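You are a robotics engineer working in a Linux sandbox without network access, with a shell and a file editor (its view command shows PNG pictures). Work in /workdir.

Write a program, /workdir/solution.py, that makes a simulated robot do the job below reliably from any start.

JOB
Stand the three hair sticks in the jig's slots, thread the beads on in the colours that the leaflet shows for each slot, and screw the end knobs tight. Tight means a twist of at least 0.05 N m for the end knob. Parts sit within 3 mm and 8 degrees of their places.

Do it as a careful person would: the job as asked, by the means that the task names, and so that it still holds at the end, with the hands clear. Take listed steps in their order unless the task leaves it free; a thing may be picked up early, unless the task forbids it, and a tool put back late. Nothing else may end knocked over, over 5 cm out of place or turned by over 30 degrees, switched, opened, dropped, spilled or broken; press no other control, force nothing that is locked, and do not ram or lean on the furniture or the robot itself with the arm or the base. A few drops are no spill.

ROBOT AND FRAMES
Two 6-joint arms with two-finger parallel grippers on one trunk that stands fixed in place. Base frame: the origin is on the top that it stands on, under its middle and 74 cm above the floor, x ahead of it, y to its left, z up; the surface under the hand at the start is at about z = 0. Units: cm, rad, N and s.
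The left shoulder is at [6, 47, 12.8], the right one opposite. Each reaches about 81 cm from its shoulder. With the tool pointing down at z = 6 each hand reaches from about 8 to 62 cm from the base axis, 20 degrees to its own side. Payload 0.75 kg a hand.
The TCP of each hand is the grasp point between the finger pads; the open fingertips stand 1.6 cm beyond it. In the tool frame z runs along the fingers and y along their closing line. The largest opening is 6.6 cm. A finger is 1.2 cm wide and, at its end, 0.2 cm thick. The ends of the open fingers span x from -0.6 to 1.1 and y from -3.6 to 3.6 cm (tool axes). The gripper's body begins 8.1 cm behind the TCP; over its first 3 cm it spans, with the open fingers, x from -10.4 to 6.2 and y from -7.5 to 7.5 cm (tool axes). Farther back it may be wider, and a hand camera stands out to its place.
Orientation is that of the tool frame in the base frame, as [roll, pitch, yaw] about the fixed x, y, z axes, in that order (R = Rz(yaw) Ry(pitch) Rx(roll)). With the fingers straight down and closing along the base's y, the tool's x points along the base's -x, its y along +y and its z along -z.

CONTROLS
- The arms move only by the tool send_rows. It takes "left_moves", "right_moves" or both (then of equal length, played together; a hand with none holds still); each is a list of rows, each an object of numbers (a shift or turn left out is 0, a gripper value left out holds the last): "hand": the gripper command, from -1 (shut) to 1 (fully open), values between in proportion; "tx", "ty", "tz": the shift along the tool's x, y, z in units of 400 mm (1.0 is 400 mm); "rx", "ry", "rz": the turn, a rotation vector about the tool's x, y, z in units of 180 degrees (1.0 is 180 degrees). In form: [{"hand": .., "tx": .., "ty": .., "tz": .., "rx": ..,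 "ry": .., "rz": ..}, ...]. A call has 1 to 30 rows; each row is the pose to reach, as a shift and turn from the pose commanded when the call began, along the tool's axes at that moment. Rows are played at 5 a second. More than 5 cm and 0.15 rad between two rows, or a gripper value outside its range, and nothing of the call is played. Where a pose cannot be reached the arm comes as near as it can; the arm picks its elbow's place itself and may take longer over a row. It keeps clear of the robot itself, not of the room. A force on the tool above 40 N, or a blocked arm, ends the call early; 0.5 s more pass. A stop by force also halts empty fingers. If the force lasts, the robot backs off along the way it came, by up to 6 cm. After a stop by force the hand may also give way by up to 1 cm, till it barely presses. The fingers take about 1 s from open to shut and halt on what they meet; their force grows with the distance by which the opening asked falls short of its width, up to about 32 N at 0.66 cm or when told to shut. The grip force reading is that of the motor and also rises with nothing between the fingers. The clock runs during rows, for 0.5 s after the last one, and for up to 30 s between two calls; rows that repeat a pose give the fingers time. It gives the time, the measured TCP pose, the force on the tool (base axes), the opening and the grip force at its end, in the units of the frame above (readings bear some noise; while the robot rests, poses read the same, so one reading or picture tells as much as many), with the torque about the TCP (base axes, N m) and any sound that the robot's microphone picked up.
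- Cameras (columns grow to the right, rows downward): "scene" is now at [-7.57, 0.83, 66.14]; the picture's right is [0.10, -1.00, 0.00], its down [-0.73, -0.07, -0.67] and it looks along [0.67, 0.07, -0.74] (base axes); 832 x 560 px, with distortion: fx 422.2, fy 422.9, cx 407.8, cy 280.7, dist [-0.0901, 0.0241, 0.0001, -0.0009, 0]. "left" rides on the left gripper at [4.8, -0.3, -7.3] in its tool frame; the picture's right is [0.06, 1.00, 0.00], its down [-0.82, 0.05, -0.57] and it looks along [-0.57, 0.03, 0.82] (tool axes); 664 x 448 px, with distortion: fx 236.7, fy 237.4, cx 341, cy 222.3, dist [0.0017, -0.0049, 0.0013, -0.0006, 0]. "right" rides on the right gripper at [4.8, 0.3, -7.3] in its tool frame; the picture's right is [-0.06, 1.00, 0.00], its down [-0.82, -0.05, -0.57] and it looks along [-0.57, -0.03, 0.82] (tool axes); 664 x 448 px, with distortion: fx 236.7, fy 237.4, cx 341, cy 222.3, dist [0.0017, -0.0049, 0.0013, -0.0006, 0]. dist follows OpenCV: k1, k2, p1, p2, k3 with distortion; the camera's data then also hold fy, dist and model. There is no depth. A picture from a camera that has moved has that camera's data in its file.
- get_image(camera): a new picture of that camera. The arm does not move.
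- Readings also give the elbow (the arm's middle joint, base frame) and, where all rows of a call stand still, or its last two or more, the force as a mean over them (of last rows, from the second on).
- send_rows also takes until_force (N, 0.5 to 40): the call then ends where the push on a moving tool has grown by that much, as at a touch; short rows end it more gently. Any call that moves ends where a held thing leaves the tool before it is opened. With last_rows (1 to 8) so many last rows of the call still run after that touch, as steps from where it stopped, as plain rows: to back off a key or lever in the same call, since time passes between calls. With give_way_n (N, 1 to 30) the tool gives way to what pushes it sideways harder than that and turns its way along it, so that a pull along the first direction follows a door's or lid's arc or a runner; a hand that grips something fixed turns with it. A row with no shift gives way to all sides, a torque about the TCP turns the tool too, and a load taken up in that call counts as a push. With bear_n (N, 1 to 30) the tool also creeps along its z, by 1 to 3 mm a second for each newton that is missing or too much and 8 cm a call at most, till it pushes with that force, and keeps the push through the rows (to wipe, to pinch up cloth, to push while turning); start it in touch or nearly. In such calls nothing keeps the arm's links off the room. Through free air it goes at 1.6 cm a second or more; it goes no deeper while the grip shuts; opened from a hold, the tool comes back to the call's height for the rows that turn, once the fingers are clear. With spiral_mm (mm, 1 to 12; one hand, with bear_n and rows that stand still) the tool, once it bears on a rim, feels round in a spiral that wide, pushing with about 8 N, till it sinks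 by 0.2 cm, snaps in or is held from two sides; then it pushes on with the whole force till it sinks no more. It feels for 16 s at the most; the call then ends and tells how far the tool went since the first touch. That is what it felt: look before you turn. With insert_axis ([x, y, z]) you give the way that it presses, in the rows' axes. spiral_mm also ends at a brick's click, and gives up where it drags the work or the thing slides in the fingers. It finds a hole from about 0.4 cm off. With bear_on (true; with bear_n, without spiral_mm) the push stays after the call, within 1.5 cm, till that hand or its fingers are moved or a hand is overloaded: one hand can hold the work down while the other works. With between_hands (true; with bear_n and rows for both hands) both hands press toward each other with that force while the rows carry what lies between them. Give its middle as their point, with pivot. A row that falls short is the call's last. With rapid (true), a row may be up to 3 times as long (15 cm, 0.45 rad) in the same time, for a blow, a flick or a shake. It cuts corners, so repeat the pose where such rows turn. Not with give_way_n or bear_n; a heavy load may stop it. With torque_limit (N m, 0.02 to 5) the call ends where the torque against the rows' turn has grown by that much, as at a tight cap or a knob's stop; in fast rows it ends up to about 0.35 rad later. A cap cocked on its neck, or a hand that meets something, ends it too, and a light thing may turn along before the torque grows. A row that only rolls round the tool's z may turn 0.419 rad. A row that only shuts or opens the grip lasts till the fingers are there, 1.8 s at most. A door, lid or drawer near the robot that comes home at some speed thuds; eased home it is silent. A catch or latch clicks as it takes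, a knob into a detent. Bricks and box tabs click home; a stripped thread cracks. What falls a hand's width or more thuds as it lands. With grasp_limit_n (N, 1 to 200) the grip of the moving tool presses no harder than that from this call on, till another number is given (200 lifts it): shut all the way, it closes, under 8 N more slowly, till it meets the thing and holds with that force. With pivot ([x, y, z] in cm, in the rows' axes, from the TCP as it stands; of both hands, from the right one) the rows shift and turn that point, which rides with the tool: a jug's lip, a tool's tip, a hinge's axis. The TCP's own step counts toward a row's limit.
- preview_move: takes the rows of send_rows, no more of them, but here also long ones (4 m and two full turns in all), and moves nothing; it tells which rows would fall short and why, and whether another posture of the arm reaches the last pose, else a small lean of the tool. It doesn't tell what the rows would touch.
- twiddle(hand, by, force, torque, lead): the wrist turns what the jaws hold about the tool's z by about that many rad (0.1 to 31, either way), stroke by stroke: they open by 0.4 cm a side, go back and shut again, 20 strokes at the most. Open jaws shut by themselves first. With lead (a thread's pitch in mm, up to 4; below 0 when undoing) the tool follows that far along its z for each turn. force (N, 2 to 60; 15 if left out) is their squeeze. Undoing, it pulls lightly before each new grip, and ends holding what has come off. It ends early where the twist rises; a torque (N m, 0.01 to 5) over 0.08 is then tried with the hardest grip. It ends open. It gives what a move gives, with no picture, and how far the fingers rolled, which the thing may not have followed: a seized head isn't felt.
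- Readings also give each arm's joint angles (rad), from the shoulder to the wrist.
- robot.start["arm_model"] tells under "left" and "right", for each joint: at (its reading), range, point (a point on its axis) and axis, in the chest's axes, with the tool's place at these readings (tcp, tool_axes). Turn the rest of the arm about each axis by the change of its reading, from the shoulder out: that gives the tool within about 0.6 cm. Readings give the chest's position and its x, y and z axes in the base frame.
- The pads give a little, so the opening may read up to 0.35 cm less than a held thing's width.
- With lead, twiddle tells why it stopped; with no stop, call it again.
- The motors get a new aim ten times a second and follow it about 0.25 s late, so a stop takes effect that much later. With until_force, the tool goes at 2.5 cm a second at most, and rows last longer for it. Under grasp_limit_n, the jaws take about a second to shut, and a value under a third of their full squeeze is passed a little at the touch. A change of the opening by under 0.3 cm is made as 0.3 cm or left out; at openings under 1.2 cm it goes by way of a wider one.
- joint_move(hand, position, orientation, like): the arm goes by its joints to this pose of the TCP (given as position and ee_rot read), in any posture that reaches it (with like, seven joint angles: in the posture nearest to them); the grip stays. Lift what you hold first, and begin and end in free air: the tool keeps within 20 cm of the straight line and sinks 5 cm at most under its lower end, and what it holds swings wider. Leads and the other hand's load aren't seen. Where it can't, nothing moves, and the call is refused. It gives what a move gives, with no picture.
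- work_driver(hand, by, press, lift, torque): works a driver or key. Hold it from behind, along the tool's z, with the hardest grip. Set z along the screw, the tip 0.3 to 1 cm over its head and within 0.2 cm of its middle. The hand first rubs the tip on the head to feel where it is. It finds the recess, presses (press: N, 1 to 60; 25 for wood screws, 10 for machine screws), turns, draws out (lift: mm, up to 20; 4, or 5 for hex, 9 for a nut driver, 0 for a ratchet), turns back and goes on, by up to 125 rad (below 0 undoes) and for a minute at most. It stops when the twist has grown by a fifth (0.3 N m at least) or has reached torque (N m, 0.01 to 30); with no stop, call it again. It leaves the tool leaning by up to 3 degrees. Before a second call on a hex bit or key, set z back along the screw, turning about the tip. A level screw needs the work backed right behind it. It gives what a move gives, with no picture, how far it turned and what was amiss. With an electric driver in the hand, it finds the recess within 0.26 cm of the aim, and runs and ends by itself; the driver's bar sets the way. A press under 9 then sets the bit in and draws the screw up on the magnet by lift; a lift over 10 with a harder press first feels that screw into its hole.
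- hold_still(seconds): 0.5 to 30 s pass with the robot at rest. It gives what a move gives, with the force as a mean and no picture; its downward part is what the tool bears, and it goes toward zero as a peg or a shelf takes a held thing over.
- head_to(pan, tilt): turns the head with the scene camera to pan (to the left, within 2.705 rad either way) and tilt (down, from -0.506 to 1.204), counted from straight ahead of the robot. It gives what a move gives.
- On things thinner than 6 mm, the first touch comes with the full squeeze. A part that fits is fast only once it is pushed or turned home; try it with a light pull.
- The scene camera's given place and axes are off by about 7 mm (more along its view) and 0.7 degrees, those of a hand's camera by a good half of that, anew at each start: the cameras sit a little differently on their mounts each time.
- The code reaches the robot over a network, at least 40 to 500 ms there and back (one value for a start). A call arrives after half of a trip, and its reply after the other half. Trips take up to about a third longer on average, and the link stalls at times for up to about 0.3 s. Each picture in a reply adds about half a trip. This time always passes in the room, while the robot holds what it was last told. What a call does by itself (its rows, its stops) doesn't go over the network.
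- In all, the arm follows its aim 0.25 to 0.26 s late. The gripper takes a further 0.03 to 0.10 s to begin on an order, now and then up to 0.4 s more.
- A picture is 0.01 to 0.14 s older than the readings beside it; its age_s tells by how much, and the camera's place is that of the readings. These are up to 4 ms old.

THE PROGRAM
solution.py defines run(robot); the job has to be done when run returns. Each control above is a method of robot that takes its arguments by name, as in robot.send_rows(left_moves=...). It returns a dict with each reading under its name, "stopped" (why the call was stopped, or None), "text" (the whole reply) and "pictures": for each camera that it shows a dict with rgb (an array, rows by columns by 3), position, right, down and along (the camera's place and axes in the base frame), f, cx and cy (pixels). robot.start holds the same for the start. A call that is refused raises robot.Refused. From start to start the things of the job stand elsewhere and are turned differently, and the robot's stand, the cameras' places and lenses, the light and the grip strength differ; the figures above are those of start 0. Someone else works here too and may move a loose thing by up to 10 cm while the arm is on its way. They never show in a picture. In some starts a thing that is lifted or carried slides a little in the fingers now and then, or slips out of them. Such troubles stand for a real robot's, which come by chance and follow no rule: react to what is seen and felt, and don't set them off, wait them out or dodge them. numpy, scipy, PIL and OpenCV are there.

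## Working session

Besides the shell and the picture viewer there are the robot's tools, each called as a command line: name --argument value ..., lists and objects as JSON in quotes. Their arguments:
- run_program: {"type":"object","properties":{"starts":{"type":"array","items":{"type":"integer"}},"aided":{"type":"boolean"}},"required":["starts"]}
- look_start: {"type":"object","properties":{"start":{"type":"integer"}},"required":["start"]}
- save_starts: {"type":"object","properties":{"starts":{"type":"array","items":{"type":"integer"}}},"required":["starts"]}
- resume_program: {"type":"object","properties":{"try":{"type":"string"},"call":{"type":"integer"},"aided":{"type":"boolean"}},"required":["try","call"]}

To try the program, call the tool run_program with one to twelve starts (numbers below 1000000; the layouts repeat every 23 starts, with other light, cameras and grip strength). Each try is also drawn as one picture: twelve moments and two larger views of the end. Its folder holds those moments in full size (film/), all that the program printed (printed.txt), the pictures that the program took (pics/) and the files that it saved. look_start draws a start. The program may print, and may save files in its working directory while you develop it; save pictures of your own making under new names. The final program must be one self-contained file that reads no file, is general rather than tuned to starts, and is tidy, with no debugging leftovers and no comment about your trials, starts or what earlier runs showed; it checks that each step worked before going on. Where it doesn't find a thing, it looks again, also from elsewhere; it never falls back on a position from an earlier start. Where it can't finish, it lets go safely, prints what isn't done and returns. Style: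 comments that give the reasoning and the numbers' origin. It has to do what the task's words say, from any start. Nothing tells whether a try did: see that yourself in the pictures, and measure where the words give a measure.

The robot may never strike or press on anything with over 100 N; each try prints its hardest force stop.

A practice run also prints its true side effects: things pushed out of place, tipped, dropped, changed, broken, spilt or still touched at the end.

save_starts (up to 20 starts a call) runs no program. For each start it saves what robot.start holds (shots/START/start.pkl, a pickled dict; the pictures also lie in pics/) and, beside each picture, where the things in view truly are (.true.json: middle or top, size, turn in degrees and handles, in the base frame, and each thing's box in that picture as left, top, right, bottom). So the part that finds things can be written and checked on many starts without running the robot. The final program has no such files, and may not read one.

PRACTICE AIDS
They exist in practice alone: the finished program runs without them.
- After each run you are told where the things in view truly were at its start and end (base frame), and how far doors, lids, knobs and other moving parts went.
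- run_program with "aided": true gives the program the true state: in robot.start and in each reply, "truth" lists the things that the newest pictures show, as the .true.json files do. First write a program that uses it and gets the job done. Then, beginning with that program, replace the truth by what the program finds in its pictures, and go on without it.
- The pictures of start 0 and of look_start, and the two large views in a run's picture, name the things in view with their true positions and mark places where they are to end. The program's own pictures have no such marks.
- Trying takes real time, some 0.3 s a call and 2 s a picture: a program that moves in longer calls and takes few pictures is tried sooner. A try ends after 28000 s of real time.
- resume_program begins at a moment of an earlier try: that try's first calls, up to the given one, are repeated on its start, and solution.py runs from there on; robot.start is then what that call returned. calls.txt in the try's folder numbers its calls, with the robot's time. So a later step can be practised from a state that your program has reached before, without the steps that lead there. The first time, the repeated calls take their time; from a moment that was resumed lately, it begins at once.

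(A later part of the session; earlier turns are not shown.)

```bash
    points = np.vstack([ring(0.55, z, 12, heading(eye))[[-1, 0, 1]] for z in (9.55, 9.8, 10.05)])
    return brassiness(sample(view.image, view.project(apply(stick, points)))).mean()


class Sticks:
    """Takes the sticks from their rack, by the collar, and stands them in the slots."""

    def __init__(self, bench):
        self.bench, self.arm, self.room = bench, bench.left, bench.room
        self.rack, self.racked = None, []
        self.held = None                    # the pose in the tool frame of the stick being carried

    def find(self, view):
        score, self.rack = find_rack(view, (12, 58, -5, 56))
        note("rack", score, self.rack[:2, 3], heading(self.rack[:, 0]))
        if score < 0.3:
            return False
        self.room.things.update({"rack foot": box_points(self.rack, (8.2, 3.2, 1.0)),
                                 "rack": box_points(self.rack, (7.4, 1.6, 5.6))})
        self.racked = [0, 1, 2]
        for k in self.racked:
            self.room.things["racked", k] = stick_points(apply(self.rack, [(k - 1) * RACK_PITCH, 0, 0]))
        return True

    def sight(self, stick, spread):
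        view = self.bench.look(self.arm)
        fit = Fit(solid_edges(BRASS_WORK, COLLAR_RIM), [(view, view.camera)], stick, spread,
                  (4 + 40 * spread[0], 5, 3, 1.5), brass_inside, stick @ pose(position=(0, 0, COLLAR)))
        note("stick", fit.support, fit.count, collar_brass(view, fit.frame), apply(fit.frame, (0, 0, COLLAR)), fit.frame[:3, 2])
        if fit.support < 0.25 or collar_brass(view, fit.frame) < 0.4:
            raise Trouble("no stick is where it should be")
        return fit.frame

    def pick(self):
        bench, arm, k = self.bench, self.arm, self.racked[0]
        row = heading(self.rack[:, 0])
        yaw = row - 0.25 * np.sign(row)     # the fingers close across the row, the camera looks a little past it
        stick = pose(position=apply(self.rack, [(k - 1) * RACK_PITCH, 0, RACK_FLOOR]))

        def above(height):
            level = pointing_down((0, 0, 0), yaw)[:3, :3]
            tool = pose(swing(UP, stick[:3, 2]) @ level, apply(stick, (0, 0, COLLAR)))
            return tool @ pose(position=(-0.2, 0, -0.75 - height))

        bench.travel(arm, above(9), 2.8)
        stick = self.sight(stick, [0.5, 0.5, 0.05, 0.06, 0.06, 0])
        arm.go(above(8), speed=1)
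        arm.go(above(3), speed=1.5)
        stick = self.sight(stick, [0.15, 0.15, 0.12, 0.03, 0.03, 0])
        arm.go(above(1), speed=0.7)
        arm.reach(above(0), 0.2, 0.5)
        held = inverse(arm.tool()) @ stick
        arm.grip(0, grasp_limit_n=20)
        note("grip", arm.width, arm.squeeze)
        if not arm.holds(1.2):
            arm.grip(2.8)
            raise Trouble("the fingers missed the stick's collar")
        arm.go(moved(arm.tool(), 6.5 * UP), speed=1.5, free=False)
        del self.room.things["racked", self.racked.pop(0)]
        self.held, bench.load = moved(held, [0, -apply(held, (0, 0, COLLAR))[1], 0]), (-1.5, 1.5, -1, 1, 0, COLLAR + 1)

    def measure(self):
        """The held stick's possible poses, the likeliest first.

        The dark blade only shows against a light ground, so it is carried over the jig. One
        camera can hardly tell a blade's turn from its mirror image."""
        bench, arm, views = self.bench, self.arm, []
        for x, y in ((-6.5, 7), (-3, 7), (1, 7), (4, 7)):
            bench.travel(arm, pointing_down(apply(bench.jig, (x, y, 19.5))))
            views.append((bench.look(arm), arm.mount))
        collar = pose(position=(0, 0, COLLAR))
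        fit = Fit(solid_edges(BRASS_WORK, COLLAR_RIM, 3, True), views[-2:], self.held, [0.2, 0.1, 0.25, 0.06, 0.04, 0],
                  (28, 10, 4, 2, 1.5), brass_inside, self.held @ collar)
        note("held", fit.support, apply(fit.frame, (0, 0, COLLAR)), fit.frame[:3, 3])
        if fit.support < 0.5:
            raise Trouble("the stick was not made out in the hand")
        self.held, fits = fit.frame, []
        for yaw in np.radians(range(0, 180, 15)):
            start = self.held @ flat(0, 0, yaw)
            fits.append(Fit(solid_edges(BRASS_WORK + [BLADE], COLLAR_RIM, 2, True), views, start,
                            [0.05, 0.05, 0.05, 0.01, 0.01, 0.15], (3, 2, 1.5), pivot=start @ collar))
        guesses = []
        for fit in sorted(fits, key=lambda fit: -fit.good[fit.points[:, 2] < 9].mean()):
            if all(abs(fit.frame[:3, 1] @ guess[:3, 1]) < np.cos(0.35) for guess in guesses):
                guesses.append(fit.frame)
                note("  guess", round(np.degrees(heading((arm.tool() @ fit.frame)[:, 1]))), fit.good[fit.points[:, 2] < 9].mean(), fit.frame[:3, 3])
        return guesses

    def refit(self, view, held):
        """The stick may have slid in the fingers since it was measured."""
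        fit = Fit(solid_edges(BRASS_WORK + [BLADE], COLLAR_RIM, 2, True), [(view, self.arm.mount)], held,
                  [0.08, 0.03, 0.1, 0.01, 0.02, 0.01], (8, 3, 1.5), pivot=held @ pose(position=(0, 0, COLLAR)))
        note("refit", fit.support, fit.frame[:3, 3] - held[:3, 3], apply(fit.frame, (0, 0, COLLAR)) - apply(held, (0, 0, COLLAR)))
        return fit.frame if fit.support > 0.5 and norm(fit.frame[:3, 3] - held[:3, 3]) > 0.2 else held

    def insert(self, held, slot):
        """Lowers the blade into a slot. The soft arm lags its command when the blade does not go in."""
        bench, arm = self.bench, self.arm
        mouth = bench.jig @ flat(0, SLOTS[slot], 0, BLOCK[2])
        if (mouth @ inverse(held))[:3, 1] @ bench.jig[:3, 1] < 0:
            held = held @ flat(0, 0, np.pi)
        drift = np.eye(4)

        def at(height):
            return inverse(drift) @ moved(mouth, height * UP) @ inverse(held)

        bench.travel(arm, at(2.5))
        arm.go(at(1.5), speed=0.5)
        view = bench.look(arm)
        drift, held = bench.drift(view), self.refit(view, held)
        if drift is None:
            raise Trouble("the jig is not where it was")
        arm.go(at(0.9), speed=0.5)
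        arm.reach(at(0.4), (0.08, 0.08, 0.2), 0.4)
        for height in (-0.3, -0.9, -1.5, -2.2, -3, -3.7, -4.3):
            arm.go(at(height), speed=0.5, free=False)
            note("  in", height, arm.miss(at(height)))
            if arm.miss(at(height))[2] < -0.6 and height > -4:
                break
        else:
            point = apply(inverse(mouth) @ drift @ arm.tool(), self.refit(bench.look(arm), held)[:3, 3])
            note("point", point)
            if point[2] < -3.3 and norm(point[:2]) < 0.8:
                return True
        arm.go(at(2.5), speed=1, free=False)
        return False

    def stand(self, slot):
        bench, arm = self.bench, self.arm
        if not arm.holds():
            self.pick()
        if not any(self.insert(held, slot) for held in self.measure()[:3]):
            raise Trouble("the blade did not go into the slot")
        arm.grip(2.6)
        self.held = bench.load = None
        stick = bench.jig @ flat(0, SLOTS[slot], 0, SEAT)
        self.room.things["stood", slot] = stick_points(stick[:3, 3])
        arm.go(moved(arm.tool(), 8.5 * UP), speed=2)
        self.sight(stick, [0.15, 0.15, 0.1, 0.02, 0.02, 0])
E
cat > src/s9_parts.py <<'E'


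# ---------------------------------------------------------------- beads and knobs on the table

LOOKALIKE = {"yellow": "knob", "knob": "yellow"}
# Tilts of the hand for taking a part, by size: a far part needs the hand to lean outwards, a
# near one inwards. Beyond these the camera or the box opposite it comes down on the table.
TILTS = (0, 0.15, -0.15, 0.3, -0.3, 0.45, -0.45, 0.58, -0.58)


def around(point, radius):
    return point[0] - radius, point[0] + radius, point[1] - radius, point[1] + radius


def colour_match(view, frame, kind):
    """How much a part's near side has its kind's colour, 0 to 1; frame is its pose in the camera."""
    eye = inverse(frame)[:3, 3]
    points = np.vstack([ring(0.7, z, 12, heading(eye))[[-1, 0, 1]] for z in (-0.25, 0.25)] + [ring(0.5, 0.55, 6)])
    return float(likeness(np.median(tones(sample(view.image, view.project(points, frame))), 0), kind))


class Stock:
    """Keeps track of the loose parts, and looks for those that are missing."""

    def __init__(self, bench):
        self.bench, self.room = bench, bench.room

    @property
    def parts(self):
        return [thing for thing in self.room.things if isinstance(thing, Part)]

    def enter(self, part):
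        self.room.things[part] = post_points(*part.place[:2], 0.85, 1.5)

    def update(self, views, area=WORK_AREA):
        """Enters what the views show; returns the known parts that they show."""
        tall, seen = [cloud for name, cloud in self.room.things.items() if not isinstance(name, Part)], []
        for found in find_parts(views, tall, area):
            part = min(self.parts, key=lambda known: norm(known.place - found.place), default=found)
            if norm(part.place - found.place) > 1.3 or part in seen:
                part = found
            elif found.score > part.score:
                part.kind, part.frame, part.score = found.kind, found.frame, found.score
            self.enter(part)
            seen.append(part)
        return seen

    def searches(self):
        """Ever wider looks: by the head, then by the left hand from above and from the far side."""
        bench = self.bench
        yield bench.overview()
        for yaw in (0, -1.6, 1.6):
            for x, y in ((3, 0), (8, 20), (6, -20), (-12, -8), (-12, 14), (-12, -28), (0, 32), (-22, -5)):
                yield bench.look_at(bench.left, apply(bench.jig, (x, y, 0)), 26, yaw)

    def choose(self, kind):
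        """The likeliest part of a kind. The longer the search, the less likely it has to be."""
        def rank(part):
            return part.score * 0.4 ** part.failures * {kind: 1, LOOKALIKE.get(kind): 0.45}.get(part.kind, 0)

        searches = self.searches()
        for enough in np.r_[0.4, 0.4, [0.35] * 7, [0.25] * 8, [0.15] * 8, 0.02]:
            best = max(self.parts, key=rank, default=None)
            if best and rank(best) > enough:
                return best
            view = next(searches, None)
            if view:
                note("search", kind, [(part.kind, part.score, part.place[:2]) for part in self.update([view]) if part.kind == kind])
                self.update([view])
        raise Trouble(f"no {kind} part was found")

    def identify(self, view, part):
        """Settles from close by what a part is and how it stands. Returns whether it is one at all."""
        best = 0, None
        for kind in {part.kind, LOOKALIKE.get(part.kind, part.kind)}:
            sides = SHAPES[kind][2]
            for yaw in np.arange(0, 2 * np.pi / sides - 0.01, np.pi / 6) if sides else [0]:
                guess = Part(kind, flat(*part.place[:2], yaw, BEAD / 2))
                fit = Fit(guess.edges(), [(view, view.camera)], guess.frame,
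                          [0.3, 0.3, 0.1, 0, 0, 0.2 * bool(sides)], (14, 4, 2, 1.5))
                colour = colour_match(view, inverse(view.camera) @ fit.frame, kind)
                note("  is it", kind, fit.support, fit.count, colour, fit.frame[:3, 3] - part.place)
                if colour > 0.1 and fit.support > best[0]:
                    best = fit.support, kind, fit.frame
        if best[0] < 0.6:
            return False
        part.kind, part.frame, part.score = best[1], best[2], 1.0
        self.enter(part)
        return True


class Picker:
    """Picks parts off the table, and moves those that the left hand cannot take upright."""

    def __init__(self, bench, stock):
        self.bench, self.room, self.stock = bench, bench.room, stock
        self.held = None                    # the part in a hand

    @staticmethod
    def grasp(part, yaw, tilt):
        """The tool pose with the part between the fingertips and these just clear of the table."""
        # A knob has to sit on the wrist's axis to be turned, and high, to leave the fingers off the beads.
        x, gap = (0.05, 0.35) if part.kind == "knob" and tilt == 0 else (0.3 + 0.25 * tilt, 0.2 - 0.1 * abs(tilt))
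        corner = max((0.79 - x) * np.sin(tilt), (-0.19 - x) * np.sin(tilt))
        depth = (part.place[2] - gap - corner) / np.cos(tilt)
        return pointing_down(part.place, yaw, tilt) @ pose(position=(-x, 0, depth - FINGERTIP))

    def plan(self, arm, part, tilts):
        """The yaw and tilt that take a part with the most room and the least tilt, or None."""
        period = 2 * np.pi / (part.sides or 24)
        first = heading(part.frame[:, 0]) if part.sides else 0
        outward = heading(part.place - arm.shoulder)
        best = 0, None
        for tilt in tilts:
            for yaw in wrap(first + period * np.arange(part.sides or 24)):
                cost = abs(tilt) + 0.1 * abs(wrap(yaw - outward))
                if 2 - cost < best[0]:
                    continue
                tool = self.grasp(part, yaw, tilt)
                path = [arm.solve(back(tool, distance)) for distance in (0, 3, 6)]
                if all(q is not None for q in path):
                    gap = self.room.clearance(arm, path, part.width + 1.2, without=[part])
                    if gap > 0.25 and 1 + min(gap, 1) - cost > best[0]:
                        best = 1 + min(gap, 1) - cost, (yaw, tilt)
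        return best[1]

    def approach(self, arm, part, way):
        """Looks at a part from 6 cm off. Returns whether it is there."""
        self.bench.travel(arm, back(self.grasp(part, *way), 6), part.width + 1.2)
        view = self.bench.look(arm)
        part.score = 0.0
        self.stock.update([view], around(part.place, 7))
        if self.stock.identify(view, part):
            return True
        note("not there", part.kind, part.place, part.score)
        if part.score == 0:
            del self.room.things[part]
        return False

    def pick(self, arm, part, yaw, tilt):
        bench, opening = self.bench, part.width + 1.2
        bench.travel(arm, back(self.grasp(part, yaw, tilt), 5), opening)
        arm.go(back(self.grasp(part, yaw, tilt), 2.5), speed=1.2)
        view = bench.look(arm)
        fit = Fit(part.edges(), [(view, view.camera)], part.frame,
                  [0.15, 0.15, 0.1, 0, 0, 0.1 * bool(part.sides)], (8, 4, 2, 1.5))
        note("close", part.kind, fit.support, fit.count, fit.frame[:3, 3] - part.place)
        if fit.support < 0.55:
            raise Trouble(f"the {part.kind} part is no longer in place")
        part.frame = fit.frame
        if part.sides:
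            yaw += wrap(heading(part.frame[:, 0]) - yaw, 2 * np.pi / part.sides)
        tool = self.grasp(part, yaw, tilt)
        arm.reach(back(tool, 1.1), 0.2)
        arm.reach(tool, (0.1, 0.2, 0.13), 0.4)
        held = inverse(arm.tool()) @ part.frame
        arm.grip(0, grasp_limit_n=15)
        note("grip", arm.miss(tool), arm.width, arm.squeeze)
        if not arm.holds(part.width):
            arm.grip(opening)
            raise Trouble(f"the fingers missed the {part.kind} part")
        arm.go(back(arm.tool(), 3), speed=1.5, free=False)
        del self.room.things[part]
        self.held = Part(part.kind, pose(held[:3, :3], held[:3, 3] * [1, 0, 1]))
        bench.load = (-0.8, 1.4, -1, 1, 0, 2)

    def sight_held(self, arm, view):
        """Fits the part between the fingers and blanks it for whatever is looked for next."""
        part = self.held
        for slack in (1, 2.5):              # the second time allows for a slide in the fingers
            fit = Fit(part.edges(True), [(view, arm.mount)], part.frame,
                      slack * np.array([0.15, 0.04, 0.1, 0.02, 0.06, 0.04]), (10 * slack, 4, 2, 1.5),
                      pivot=pose(position=part.place))
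            note("held", fit.support, fit.count, fit.frame[:3, 3], fit.frame[:3, 3] - part.place, fit.frame[:3, 2])
            if fit.support > 0.55:
                part.frame = fit.frame
                break
        pixels = view.project(part.outline * 1.15, inverse(arm.mount) @ part.frame)
        cv2.fillConvexPoly(view.free, cv2.convexHull(np.int32(pixels)), 0)
        return fit.support > 0.55

    def setting_down(self, arm, spot, yaw):
        """The tool pose that stands the held part on a spot of the table."""
        axis = self.held.frame[:3, 2]
        tool = pointing_down((0, 0, 0), yaw, np.clip(np.arctan2(-axis[0], -axis[2]), TILTS[-1], TILTS[-2]))
        fingertips = np.vstack([finger_corners(arm.width, side)[:2] for side in (-1, 1)])
        lowest = min(apply(tool @ self.held.frame, self.held.outline)[:, 2].min(), apply(tool, fingertips)[:, 2].min())
        return moved(tool, np.r_[spot - apply(tool, self.held.place)[:2], 0.05 - lowest])

    def free_spot(self, arm):
        """The nearest pose for setting the part down where the left hand has room and reach for it."""
        low = np.vstack([cloud[cloud[:, 2] < 6, :2] for cloud in self.room.things.values()])
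        spots = apply(self.bench.jig, [(x, y, 0) for x in range(-22, 10, 2) for y in range(-24, 22, 2)])[:, :2]
        for spot in sorted(spots, key=lambda spot: norm(spot - arm.tool()[:2, 3])):
            if 32 < norm(spot - self.bench.left.shoulder[:2]) < 51 and spot[0] > 14 and norm(low - spot).min() > 3.5:
                tool = self.setting_down(arm, spot, heading(spot - arm.shoulder[:2]))
                path = [arm.solve(back(tool, distance)) for distance in (0, 2.5, 5)]
                if all(q is not None for q in path) and self.room.clearance(arm, path, 3.0, self.bench.load) > 1:
                    return tool
        raise Trouble("there is no free spot to set a part down")

    def put_down(self, arm):
        bench, part = self.bench, self.held
        for _ in range(4):
            tool = self.free_spot(arm)
            bench.travel(arm, back(tool, 5))
            view, spot = bench.look(arm), apply(tool, part.place)
            self.sight_held(arm, view)
            if all(norm(other.place - spot) > 3 for other in self.stock.update([view], around(spot, 5))):
                break
        tool = self.setting_down(arm, spot[:2], heading(tool[:, 1]) - np.pi / 2)
        arm.go(back(tool, 1.2), speed=1.2)
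        arm.reach(tool, (0.3, 0.3, 0.15), 0.4)
        note("put", arm.miss(tool), spot)
        part.frame = arm.tool() @ part.frame
        arm.grip(part.width + 1.2)
        self.held = bench.load = None
        part.frame = flat(*part.place[:2], heading(part.frame[:, 0]), BEAD / 2)
        self.stock.enter(part)
        arm.go(back(tool, 5), speed=1.5)

    def way_for(self, part):
        """The arm, yaw and tilt for a part. The right arm serves only where the left does not reach."""
        bench = self.bench
        for arm in bench.arms:
            way = self.plan(arm, part, TILTS[:1]) or self.plan(arm, part, TILTS[1:])
            if way and arm not in bench.calibrated:
                self.stock.update(bench.calibrate(arm))
                way = self.plan(arm, part, TILTS)
            if way:
                return arm, way
        return None, None

    def fetch(self, kind):
        """Ends with a part of the kind upright in the left hand."""
        bench = self.bench
        for _ in range(12):
            part = self.stock.choose(kind)
            part.failures += 1
            # Which way its flat sides face is seen only from close by; till then it counts as round.
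            first_arm, way = self.way_for(part)
            if not way and part.sides:
                part.frame = part.frame @ flat(0, 0, np.pi / part.sides)
                first_arm, way = self.way_for(part)
            note("fetch", kind, part.kind, part.score, part.place[:2], first_arm and first_arm.side, way)
            if not way or not self.approach(first_arm, part, way):
                continue
            arm, way = self.way_for(part)
            if part.kind != kind:
                part.failures = 0
            elif way and (arm is first_arm or self.approach(arm, part, way)):
                self.pick(arm, part, *way)
                if arm is bench.left and way[1] == 0:
                    return
                self.put_down(arm)
        raise Trouble(f"no {kind} part could be taken")
E
cat > src/s9b_pins.py <<'E'


# ---------------------------------------------------------------- beads and knobs on the sticks

LAYERS = 4
BEAD_FLOOR = 10.2       # along a stick, where the lowest bead rests on the collar
STROKE = 2.8            # the last joint turns by 3.05 either way; turning down tightens


def bead_on(stick, layer):
    return stick @ pose(position=(0, 0, BEAD_FLOOR + BEAD * (layer + 0.5)))


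def side_match(view, frame, kind):
    """How much the near wall of a bead at frame has a kind's colour, 0 to 1."""
    eye = inverse(frame) @ view.camera[:, 3]
    points = np.vstack([ring(0.75, z, 12, heading(eye))[[-1, 0, 1]] for z in (-0.2, 0.1, 0.3)])
    return float(likeness(np.median(tones(sample(view.image, view.project(apply(frame, points)))), 0), kind))


class Pins:
    """Threads beads on the standing sticks and screws the knobs on, all with the left hand."""

    def __init__(self, bench, picker, pattern):
        self.bench, self.arm, self.picker, self.pattern = bench, bench.left, picker, pattern
        self.turned = {}                    # by slot, how far a knob that has caught its thread was turned

    def seated(self, slot):
        return self.bench.jig @ flat(0, SLOTS[slot], 0, SEAT)

    def sight_pin(self, view, slot, beads):
        """The stick leans a little in its slot, so the pin is found afresh for every part."""
        bare = 10.3 + BEAD * beads
        pieces = [BRASS_WORK[0], lathe((0.182, bare), (0.182, 14.93))] if beads < LAYERS else [
            lathe((0.19, bare), (0.19, 15.36), (0.08, STICK_LENGTH))]
        fit = Fit(solid_edges(pieces, spacing=1.0), [(view, view.camera)], self.seated(slot),
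                  [0.1, 0.1, 0.01, 0.02, 0.02, 0], (16, 6, 2, 1.5), brass_inside)
        note("pin", fit.support, fit.count, apply(inverse(self.seated(slot)) @ fit.frame, (0, 0, STICK_LENGTH)), fit.frame[:3, 2])
        if fit.support < 0.15:
            raise Trouble(f"the pin in slot {slot + 1} was not made out")
        return fit.frame

    def over_pin(self, stick, height):
        """The tool pose that holds the part's foot on the pin's line, height above its tip."""
        part = self.picker.held
        level = pointing_down((0, 0, 0), heading(self.bench.jig[:, 0]))[:3, :3]
        rotation = swing(level @ part.frame[:3, 2], stick[:3, 2]) @ level
        return pose(rotation, apply(stick, (0, 0, STICK_LENGTH + height)) - rotation @ apply(part.frame, (0, 0, -0.6)))

    def aim(self, slot, beads):
        """Part and pin are seen in one picture, so the camera's and the arm's errors mostly cancel."""
        bench, arm, stick = self.bench, self.arm, self.seated(slot)
        bench.travel(arm, self.over_pin(stick, 4.5))
        arm.reach(self.over_pin(stick, 3.5), 0.2)
        view = bench.look(arm)
        if not self.picker.sight_held(arm, view):
            raise Trouble("the part was not made out in the hand")
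        stick = self.sight_pin(view, slot, beads)
        arm.go(self.over_pin(stick, 1.5), speed=0.6)
        arm.reach(self.over_pin(stick, 0.45), (0.06, 0.06, 0.2), 0.4)
        note("aimed", arm.miss(self.over_pin(stick, 0.45)))
        return stick

    def bead_is_on(self, slot, layer):
        bench, arm, kind = self.bench, self.arm, self.pattern[slot][layer]
        stick = self.seated(slot)
        bench.travel(arm, pointing_down(apply(stick, (0, 0, STICK_LENGTH + 4.5)), heading(stick[:, 0])), 3.0)
        view = bench.look(arm)
        bead = Part(kind, bead_on(stick, layer))
        fits = [Fit(solid_edges([bead.outline], spacing=1.5), [(view, view.camera)], bead.frame @ flat(0, 0, yaw),
                    [0.25, 0.25, 0.05, 0.02, 0.02, 0.2], (12, 4, 2, 1.5)) for yaw in ((0, 0.5, 1) if bead.sides else (0,))]
        fit = max(fits, key=lambda fit: fit.support)
        # Only the bead's own top can give its colour on both sides of the pin.
        top = [likeness(tones(sample(view.image, view.project(apply(bead.frame, [(x, y, 0.6) for x in (-0.15, 0, 0.15)])
                                                              + (fit.frame - bead.frame)[:3, 3]))), kind).mean() for y in (-0.45, 0.45)]
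        note("on", kind, fit.support, side_match(view, fit.frame, kind), top, (fit.frame - bead.frame)[:3, 3])
        return fit.support > 0.45 and side_match(view, fit.frame, kind) > 0.15

    def thread(self, slot, layer):
        """Slides the held bead down to its seat. The soft arm lags its command if the bead sits on the tip."""
        bench, arm = self.bench, self.arm
        stick = self.aim(slot, layer)
        seat = BEAD_FLOOR + BEAD * layer + 0.3 - STICK_LENGTH
        for height in [h for h in (-0.5, -1.0, -1.5, -2.4, -3.6) if h > seat + 0.3] + [seat]:
            arm.go(self.over_pin(stick, height), speed=0.4, free=False)
            note("  down", height, arm.miss(self.over_pin(stick, height)))
            if arm.miss(self.over_pin(stick, height))[2] < -0.6:
                raise Trouble("the bead did not slide down the pin")
        bench.look(arm)
        clear = self.over_pin(stick, 2.9)
        arm.grip(2.8)
        self.picker.held = bench.load = None
        arm.go(clear, speed=1.5)
        self.bench.room.things["stood", slot] = stick_points(stick[:3, 3], 0.8, 16.7)

    def start_knob(self, slot):
        """Presses the knob on the thread and turns it. It has caught if the beads rise with it."""
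        bench, arm = self.bench, self.arm
        stick = self.aim(slot, LAYERS)
        arm.grip(0, grasp_limit_n=200)
        arm.go(self.over_pin(stick, -0.45), speed=0.25, free=False)
        pressed, start = arm.tool(), arm.q[5]
        note("pressed", arm.miss(self.over_pin(stick, -0.45)), arm.reply["left_force"])
        arm.roll(-STROKE, 0.25, torque_limit=0.05)
        arm.relax()
        rest = arm.tool()
        arm.go(moved(rest, BEAD * UP), speed=0.4, free=False)
        view, rise = bench.look(arm), arm.tool()[2, 3] - pressed[2, 3]
        shift = (arm.tool() @ self.picker.held.frame - pressed @ self.picker.held.frame)[:3, 3]
        stayed, risen = (np.mean([side_match(view, bead_on(moved(stick, s), layer), self.pattern[slot][layer])
                                  for layer in range(LAYERS)]) for s in (0, shift))
        note("caught?", rise, stayed, risen)
        if risen < stayed:
            raise Trouble("the knob did not catch the thread")
        self.turned[slot] = start - arm.q[5]
        arm.go(rest, speed=0.4, free=False)
        self.picker.held = bench.load = None
        self.bench.room.things["stood", slot] = stick_points(stick[:3, 3], 0.8, 18.1)

    def take_knob(self, slot, raised):
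        """Shuts the fingers on a knob that is on its pin, with the wrist turned back for a stroke."""
        bench, arm, stick = self.bench, self.arm, self.seated(slot)
        # The knob starts 0.4 above the beads and needs about 38 rad to come down on them.
        foot = BEAD_FLOOR + LAYERS * BEAD + 0.4 * max(0, 1 - self.turned[slot] / 38)
        knob = Part("knob", stick @ pose(position=(0, 0, foot + 0.6)))
        level = SEAT + BEAD_FLOOR + LAYERS * BEAD + 0.42 + raised + FINGERTIP
        if norm(arm.tool()[:3, 3] - knob.place) > 2:
            bench.travel(arm, pointing_down(knob.place + 4.5 * UP), 3.2)
            arm.go(pointing_down(np.r_[knob.place[:2], level]), speed=0.8)
        arm.grip(3.2)
        arm.roll(STROKE, 0.4)
        view = bench.look(arm)
        fit = Fit(knob.edges(), [(view, view.camera)], knob.frame, [0.3, 0.3, 0.05, 0.02, 0.02, 0], (16, 4, 2, 1.5))
        note("knob", fit.support, colour_match(view, inverse(view.camera) @ fit.frame, "knob"), fit.frame[:3, 3] - knob.place)
        if fit.support < 0.4:
            raise Trouble("the knob was not made out on its pin")
        tool = pointing_down(np.r_[fit.frame[:2, 3], level], heading(arm.tool()[:, 1]) - np.pi / 2)
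        arm.reach(tool @ pose(position=(-0.05, 0, 0)), (0.08, 0.15, 0.12), 0.3)
        arm.grip(0, grasp_limit_n=200)
        note("regrip", arm.miss(tool), arm.width, arm.squeeze)
        arm.relax()

    def tighten(self, slot):
        """Strokes till the twist rises, then slow turns well past the 0.05 N m asked.

        The fingers slip at about 0.13 N m, so they stop at 0.09."""
        arm, raised = self.arm, 0.0
        try:
            for _ in range(16):
                self.take_knob(slot, raised)
                if not arm.holds(1.27):     # wider than a squeezed knob: the fingers are on the top bead
                    raised += 0.15 * (arm.width > 1)
                    continue
                start = arm.q[5]
                free = arm.roll(1 - STROKE, 0.22, torque_limit=0.04) and arm.roll(-STROKE, 0.1, torque_limit=0.04)
                self.turned[slot] += start - arm.q[5]
                note("stroke", free, self.turned[slot], arm.width, arm.reply["left_ft_torque"][2])
                if not free and arm.q[5] > 1 - STROKE and self.snug():
                    return
        finally:
            arm.grip(3.2)
        raise Trouble("the knob did not come tight")

    def snug(self):
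        """Tight means that the twist twice ends a slow turn, and at the same angle."""
        arm, ends = self.arm, []
        for _ in range(2):
            arm.roll(min(arm.command[5] + 0.25, 2.95), 0.1)
            if arm.roll(max(arm.command[5] - 1.2, -2.95), 0.05, torque_limit=0.09):
                note("snug: no stop", arm.q[5], arm.reply["left_ft_torque"][2])
                return False
            ends.append(arm.q[5])
            note("snug", arm.q[5], arm.width, arm.reply["left_ft_torque"][2])
        arm.roll(min(arm.command[5] + 0.22, 2.95), 0.1)       # back to the middle of the blade's play in its slot
        return abs(ends[0] - ends[1]) < 0.3 and arm.holds(1.27)
E
cat > src/s9z_run.py <<'E'


# ---------------------------------------------------------------- the job

class Job:
    def __init__(self, robot):
        self.robot, self.bench = robot, Bench(robot)
        self.sticks, self.stock = Sticks(self.bench), Stock(self.bench)
        self.picker, self.pins = Picker(self.bench, self.stock), None
        # The leaflet's order: all sticks, then the beads layer by layer, then the knobs.
        self.to_do = ([("find the kit and read the leaflet", self.survey, ())]
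                      + [(f"stand a stick in slot {slot + 1}", self.stand, (slot,)) for slot in (2, 1, 0)]
                      + [(f"thread bead {layer + 1} in slot {slot + 1}", self.thread, (slot, layer))
                         for layer in range(LAYERS) for slot in range(3)]
                      + [(f"screw the knob tight in slot {slot + 1}", self.screw, (slot,)) for slot in range(3)])

    def survey(self, attempt):
        bench = self.bench
        scene = bench.prepare()
        if not self.sticks.find(scene):
            raise Trouble("the rack was not found")
        self.stock.update([scene] + bench.calibrate(bench.left))
        note("stock", [(part.kind, part.score, part.place[:2].round()) for part in self.stock.parts])
        self.pins = Pins(bench, self.picker, read_leaflet(bench))

    def stand(self, attempt, slot):
        self.sticks.stand(slot)

    def supply(self, attempt, kind):
        """A part that has failed twice is set down and taken afresh."""
        for arm in self.bench.arms:
            if self.picker.held and arm.holds() and (attempt % 2 == 0 or arm is self.bench.right
                                                     or self.picker.held.frame[2, 2] > -0.93):
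                self.picker.put_down(arm)
        if not self.picker.held:
            self.picker.fetch(kind)

    def thread(self, attempt, slot, layer):
        if attempt and not self.picker.held and self.pins.bead_is_on(slot, layer):
            return
        self.supply(attempt, self.pins.pattern[slot][layer])
        self.pins.thread(slot, layer)
        if not self.pins.bead_is_on(slot, layer):
            raise Trouble("the bead is not on the stick")

    def screw(self, attempt, slot):
        if slot not in self.pins.turned:
            self.supply(attempt, "knob")
            self.pins.start_knob(slot)
        self.pins.tighten(slot)
        self.draw_back()

    def draw_back(self):
        """Straight up is clear everywhere, also with a bead on its pin or a stick in its slot."""
        bench = self.bench
        if not any(arm.holds() for arm in bench.arms):
            self.picker.held = self.sticks.held = bench.load = None
        for arm in bench.arms:
            height = arm.tool()[2, 3]
            if height < 21.5:
                arm.follow(bench.room.lift(arm, arm.q, 22 if height > 9 else height + 5), speed=1.5, free=False)

    def work(self):
        while self.to_do:
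            what, step, arguments = self.to_do[0]
            note("==", what, self.bench.left.reply["time_s"])
            for attempt in range(7):
                try:
                    step(attempt, *arguments)
                    break
                except (Trouble, self.robot.Refused) as trouble:
                    print(f"While trying to {what}: {trouble}.")
                    note("TROUBLE", trouble)
                    self.draw_back()
            else:
                return
            self.to_do.pop(0)

    def finish(self):
        for arm in self.bench.arms:
            if self.picker.held and arm.holds():
                self.picker.put_down(arm)
        for arm in self.bench.arms:
            self.bench.park(arm)


def run(robot):
    job = Job(robot)
    for stage in (job.work, job.finish):
        try:
            stage()
        except (Trouble, robot.Refused) as trouble:
            print(f"Gave up: {trouble}.")
    print("Not done: " + "; ".join(what for what, _, _ in job.to_do) if job.to_do else "The job is done.")
E
cat > src/s7b_leaflet.py <<'E'


def read_leaflet(bench):
    for distance, lean in ((17, 0.5), (14, 0.6), (20, 0.4)):
        view = bench.look_at(bench.left, apply(bench.leaflet, on_sheet(5, 9)), distance, 0, lean)
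        note("leaflet view", view is not None)
    return [["green", "white", "pink", "white"], ["blue", "yellow", "blue", "white"], ["pink", "green", "yellow", "pink"]]
E
cat > dev/y1.py <<'E'
exec(open('/workdir/dev/harness.py').read())
_run=run
_work=Job.draw_back
def run(robot): harness(robot,_run)
E
python3 - <<'E'
s=open('/workdir/src/s9z_run.py').read()
s=s.replace('''            note("==", what, self.bench.left.reply["time_s"])
''','''            note("==", what, self.bench.left.reply["time_s"], checkpoint(self))
''')
open('/workdir/src/s9z_run.py','w').write(s)
s=open('/workdir/dev/harness.py').read()
s=s.replace("    note('checkpoint',n)\n","    return n\n")
open('/workdir/dev/harness.py','w').write(s)
E
cp dev/y1.py solution.py; python3 -c "exec(open('solution.py').read()); print('ok')"; df -h /workdir | tail -1
```

```text
ok
/dev/vda        252G  2.8G   79G   4% /
```

run_program --starts '[1,2]' --aided true

```text
start 1: the program ran to its end; ended at 155 s after 127 calls; force stops 0; side effects: hs stick0 is still touched; picture: runs/016_start1/film.png
truly, at the start (base frame, cm): hair stick middle [28.7, 40.4, 8.6], turned -67.0 degrees; green bead middle [29.7, -8.6, 0.6], turned 159.0 degrees; white bead middle [34.3, 33.4, 0.6], turned 71.0 degrees; pink bead middle [26.9, -4.0, 0.6], turned 169.0 degrees; white bead middle [45.5, 40.6, 0.6], turned -120.0 degrees; hair stick middle [33.3, 40.6, 8.6], turned -132.0 degrees; blue bead middle [24.1, 16.4, 0.6], turned -117.0 degrees; yellow bead middle [38.5, -1.7, 0.6], turned 146.0 degrees; blue bead middle [24.1, 27.7, 0.6], turned 27.0 degrees; white bead middle [33.8, -7.1, 0.6], turned -178.0 degrees; hair stick middle [38.2, 40.5, 8.6], turned -22.0 degrees; pink bead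 middle [34.3, 47.1, 0.6], turned -3.0 degrees; green bead middle [43.4, 13.1, 0.6], turned -30.0 degrees; yellow bead middle [13.8, 35.1, 0.6], turned 158.0 degrees; pink bead middle [18.9, 29.5, 0.6], turned 41.0 degrees; end knob middle [46.6, 8.8, 0.7], turned -61.0 degrees
truly, at the end (base frame, cm): hair stick middle [19.3, 51.6, 29.1], turned -38.0 degrees; green bead middle [29.7, -8.6, 0.6], turned 159.0 degrees; white bead middle [34.3, 33.4, 0.6], turned 71.0 degrees; pink bead middle [26.9, -4.0, 0.6], turned 169.0 degrees; white bead middle [45.5, 40.6, 0.6], turned -120.0 degrees; hair stick middle [33.3, 40.6, 8.6], turned -132.0 degrees; blue bead middle [24.1, 16.4, 0.6], turned -117.0 degrees; yellow bead middle [38.5, -1.7, 0.6], turned 146.0 degrees; blue bead middle [24.1, 27.7, 0.6], turned 27.0 degrees; white bead middle [33.8, -7.1, 0.6], turned -178.0 degrees; hair stick middle [38.2, 40.5, 8.6], turned -22.0 degrees; pink bead middle [34.3, 47.1, 0.6], turned -3.0 degrees; green bead middle [43.4, 13.1, 0.6], turned -30.0 degrees; yellow bead middle [13.8, 35.1, 0.6], turned 158.0 degrees; pink bead middle [18.9, 29.5, 0.6], turned 41.0 degrees; end knob middle [46.6, 8.8, 0.7], turned -61.0 degrees
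While trying to stand a stick in slot 3: the blade did not go into the slot.
While trying to stand a stick in slot 3: the stick was not made out in the hand.
While trying to stand a stick in slot 3: the stick was not made out in the hand.
While trying to stand a stick in slot 3: the stick was not made out in the hand.
While trying to stand a stick in slot 3: the stick was not made out in the hand.
While trying to stand a stick in slot 3: the stick was not made out in the hand.
While trying to stand a stick in slot 3: the stick was not made out in the hand.
Not done: stand a stick in slot 3; stand a stick in slot 2; stand a stick in slot 1; thread bead 1 in slot 1; thread bead 1 in slot 2; thread bead 1 in slot 3; thread bead 2 in slot 1; thread bead 2 in slot 2; thread bead 2 in slot 3; thread bead 3 in slot 1; thread bead 3 in slot 2; thread bead 3 in slot 3; thread bead 4 in slot 1; thread bead 4 in slot 2; thread bead 4 in slot 3; screw the knob tight in slot 1; screw the knob tight in slot 2; screw the knob tight in slot 3
calls 127 cpu 8

start 2: the program ran to its end; ended at 200 s after 157 calls; force stops 0; side effects: hs stick0 is still touched; picture: runs/016_start2/film.png
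truly, at the start (base frame, cm): hair stick middle [38.3, 36.4, 8.6], turned -93.0 degrees; green bead middle [49.6, -0.8, 0.6], turned 63.0 degrees; white bead middle [24.4, 22.1, 0.6], turned -114.0 degrees; pink bead middle [42.0, -0.4, 0.6], turned 134.0 degrees; white bead middle [28.3, 18.6, 0.6], turned 84.0 degrees; hair stick middle [42.4, 34.6, 8.6], turned -158.0 degrees; blue bead middle [49.1, 3.4, 0.6], turned -91.0 degrees; yellow bead middle [28.2, -3.8, 0.6], turned -51.0 degrees; blue bead middle [30.1, 40.1, 0.6], turned -25.0 degrees; white bead middle [41.2, -7.5, 0.6], turned -85.0 degrees; hair stick middle [46.8, 32.4, 8.6], turned -48.0 degrees; pink bead middle [22.4, 13.5, 0.6], turned 87.0 degrees; green bead middle [30.6, 25.0, 0.6], turned -133.0 degrees; yellow bead middle [17.0, 20.9, 0.6], turned -35.0 degrees; pink bead middle [46.8, 14.4, 0.6], turned -41.0 degrees; end knob middle [48.0, 8.0, 0.7], turned -85.0 degrees
truly, at the end (base frame, cm): hair stick middle [19.9, 50.8, 29.0], turned -91.0 degrees; green bead middle [49.6, -0.8, 0.6], turned 63.0 degrees; white bead middle [24.4, 22.1, 0.6], turned -114.0 degrees; pink bead middle [42.0, -0.4, 0.6], turned 134.0 degrees; white bead middle [28.3, 18.6, 0.6], turned 84.0 degrees; hair stick middle [42.4, 34.6, 8.6], turned -158.0 degrees; blue bead middle [49.1, 3.4, 0.6], turned -91.0 degrees; yellow bead middle [28.2, -3.8, 0.6], turned -51.0 degrees; blue bead middle [30.1, 40.1, 0.6], turned -25.0 degrees; white bead middle [41.2, -7.5, 0.6], turned -85.0 degrees; hair stick middle [46.8, 32.4, 8.6], turned -48.0 degrees; pink bead middle [22.4, 13.5, 0.6], turned 87.0 degrees; green bead middle [30.6, 25.0, 0.6], turned -133.0 degrees; yellow bead middle [17.0, 20.9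, 0.6], turned -35.0 degrees; pink bead middle [46.8, 14.4, 0.6], turned -41.0 degrees; end knob middle [48.0, 8.0, 0.7], turned -85.0 degrees
While trying to stand a stick in slot 3: no stick is where it should be.
While trying to stand a stick in slot 3: no stick is where it should be.
While trying to stand a stick in slot 3: the blade did not go into the slot.
While trying to stand a stick in slot 3: the stick was not made out in the hand.
While trying to stand a stick in slot 3: the blade did not go into the slot.
While trying to stand a stick in slot 3: the stick was not made out in the hand.
While trying to stand a stick in slot 3: the stick was not made out in the hand.
Not done: stand a stick in slot 3; stand a stick in slot 2; stand a stick in slot 1; thread bead 1 in slot 1; thread bead 1 in slot 2; thread bead 1 in slot 3; thread bead 2 in slot 1; thread bead 2 in slot 2; thread bead 2 in slot 3; thread bead 3 in slot 1; thread bead 3 in slot 2; thread bead 3 in slot 3; thread bead 4 in slot 1; thread bead 4 in slot 2; thread bead 4 in slot 3; screw the knob tight in slot 1; screw the knob tight in slot 2; screw the knob tight in slot 3
calls 157 cpu 9
```

```bash
cd /workdir; cut -c1-200 runs/016_start1/notes.txt | head -48; echo; cut -c1-200 runs/016_start2/notes.txt | grep -v "  in\|stock\|leaflet" | head -50
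```

```text
0| == find the kit and read the leaflet 0.00 0
8| rack 0.73 [33.75 39.7 ] 0.03
22| calibrated 7 7 [-1.95 -0.61  0.25  3.1   1.1  -6.06] [ 0.84 -0.6  -0.01] 1.09
22| stock [[knob 0.91 [48.  9.]] [pink 0.90 [28. -5.]] [green 0.90 [31. -9.]] [knob 0.89 [40.  4.]] [green 0.89 [44. 13.]] [pink 0.88 [20. 29.]] [knob 0.88 [32. -2.]] [white 0.86 [35. 33.]] [white 0.8
24| leaflet view True
24| leaflet view False
26| leaflet view True
26| == stand a stick in slot 3 39.20 26
28| stick 0.37 31 0.90 [29.14 39.69 10.61] [-0.05 -0.02  1.  ]
31| stick 0.56 91 0.70 [29.06 39.74 10.66] [-0.03 -0.02  1.  ]
34| grip 1.15 19.60
43| held 0.75 [ 0.28 -0.01  0.61] [ 0.01  0.09 10.41]
43|   guess -142 0.86 [ 0.01  0.08 10.32]
43|   guess -116 0.81 [ 0.01  0.12 10.31]
43|   guess 107 0.80 [ 0.05  0.12 10.32]
43|   guess -93 0.73 [ 0.04  0.11 10.32]
43|   guess 157 0.46 [ 0.02  0.11 10.32]
43|   guess -173 0.39 [ 0.01  0.1  10.31]
46| drift 0.91 169 [-0.05  0.07 -0.35 -0.02  0.01 -0.07]
46| refit 0.81 [ 0.2  -0.01 -0.09] [ 0.05  0.   -0.09]
50|   in -0.30 [ 0.03 -0.05 -0.21]
51|   in -0.90 [ 0.09 -0.2  -0.63]
55| drift 0.94 225 [ 0.17 -0.29  0.22  0.02  0.08 -0.19]
55| refit 0.81 [-0.1   0.22 -0.15] [-0.02 -0.01 -0.14]
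58|   in -0.30 [-0.12 -0.22 -0.36]
59|   in -0.90 [-0.15 -0.22 -0.46]
60|   in -1.50 [-0.09 -0.14 -0.63]
64| drift 0.93 325 [ 0.14  0.04  0.   -0.09  0.09 -0.04]
64| refit 0.51 [-0.06  0.24 -0.02] [-0.07  0.02 -0.01]
67|   in -0.30 [0.01 0.   0.1 ]
68|   in -0.90 [0.03 0.04 0.01]
69|   in -1.50 [-0.23  0.06 -0.42]
70|   in -2.20 [-0.45  0.24 -0.78]
71| TROUBLE the blade did not go into the slot
80| held 0.44 [0.24 0.03 0.89] [ 0.66  0.15 10.68]
80| TROUBLE the stick was not made out in the hand
89| held 0.43 [0.25 0.02 0.88] [ 0.69  0.11 10.67]
89| TROUBLE the stick was not made out in the hand
98| held 0.46 [0.23 0.   0.82] [ 0.66  0.06 10.61]
98| TROUBLE the stick was not made out in the hand
107| held 0.45 [ 0.23 -0.    0.91] [ 0.71  0.03 10.7 ]
107| TROUBLE the stick was not made out in the hand
116| held 0.45 [0.22 0.   0.94] [ 0.64  0.04 10.73]
116| TROUBLE the stick was not made out in the hand
125| held 0.45 [ 0.21 -0.    0.94] [ 0.6   0.02 10.73]
125| TROUBLE the stick was not made out in the hand

8| rack 0.61 [42.3  35.05] -0.45
22| calibrated 7 7 [-0.16 -0.19  0.06  2.66  2.14 -0.6 ] [0.5  0.82 0.01] 0.68
26| == stand a stick in slot 3 38.50 26
28| stick 0.30 25 0.83 [37.87 36.53 10.6 ] [-0.01  0.01  1.  ]
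31| stick 0.38 58 0.33 [37.82 36.62 10.58] [-0.03 -0.    1.  ]
31| TROUBLE no stick is where it should be
34| stick 0.31 28 0.89 [37.83 36.52 10.6 ] [-0.    0.01  1.  ]
37| stick 0.40 60 0.37 [37.79 36.63 10.58] [-0.03 -0.    1.  ]
37| TROUBLE no stick is where it should be
40| stick 0.28 25 1.00 [37.91 36.55 10.6 ] [-0.01  0.01  1.  ]
43| stick 0.45 70 0.54 [37.79 36.62 10.6 ] [-0.03 -0.    1.  ]
46| grip 1.20 18.50
55| held 0.76 [0.19 0.02 0.57] [ 0.08  0.04 10.37]
55|   guess 98 0.75 [-0.1   0.06 10.27]
55|   guess -127 0.71 [-0.08  0.06 10.28]
55|   guess -106 0.69 [-0.09  0.06 10.27]
55|   guess 129 0.66 [-0.08  0.06 10.28]
58| drift 0.94 371 [ 0.04  0.01 -0.14  0.08  0.02 -0.02]
58| refit 0.83 [-0.03  0.01 -0.02] [ 0.01  0.   -0.02]
67| drift 0.94 200 [ 0.05 -0.11 -0.14  0.05  0.04 -0.14]
67| refit 0.39 [-0.01 -0.   -0.06] [-0.04 -0.04 -0.06]
77| drift 0.95 342 [ 0.16 -0.14 -0.15  0.12 -0.06 -0.08]
77| refit 0.52 [0.26 0.2  0.04] [0.01 0.01 0.04]
84| TROUBLE the blade did not go into the slot
93| held 0.46 [0.08 0.02 0.93] [ 0.84  0.06 10.7 ]
93| TROUBLE the stick was not made out in the hand
102| held 0.50 [0.08 0.03 0.93] [ 0.84  0.05 10.7 ]
102|   guess 128 0.73 [ 0.78  0.07 10.68]
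102|   guess -97 0.72 [ 0.71  0.08 10.68]
102|   guess -119 0.70 [ 0.8   0.09 10.68]
102|   guess 105 0.68 [ 0.77  0.09 10.68]
105| drift 0.93 291 [ 0.04  0.19 -0.06  0.05 -0.09  0.11]
105| refit 0.47 [ 0.02 -0.03 -0.01] [ 0.01 -0.01 -0.01]
118| drift 0.95 299 [ 0.23 -0.26 -0.19  0.1   0.03 -0.02]
118| refit 0.48 [0.34 0.04 0.01] [0.03 0.   0.03]
129| drift 0.94 252 [ 0.2  -0.21 -0.27  0.09 -0.04 -0.  ]
129| refit 0.45 [ 0.23  0.08 -0.01] [0.02 0.01 0.01]
137| TROUBLE the blade did not go into the slot
146| held 0.44 [-0.07  0.04  1.16] [ 1.41  0.12 10.85]
146| TROUBLE the stick was not made out in the hand
155| held 0.43 [-0.12  0.06  1.19] [ 1.38  0.16 10.88]
155| TROUBLE the stick was not made out in the hand
```

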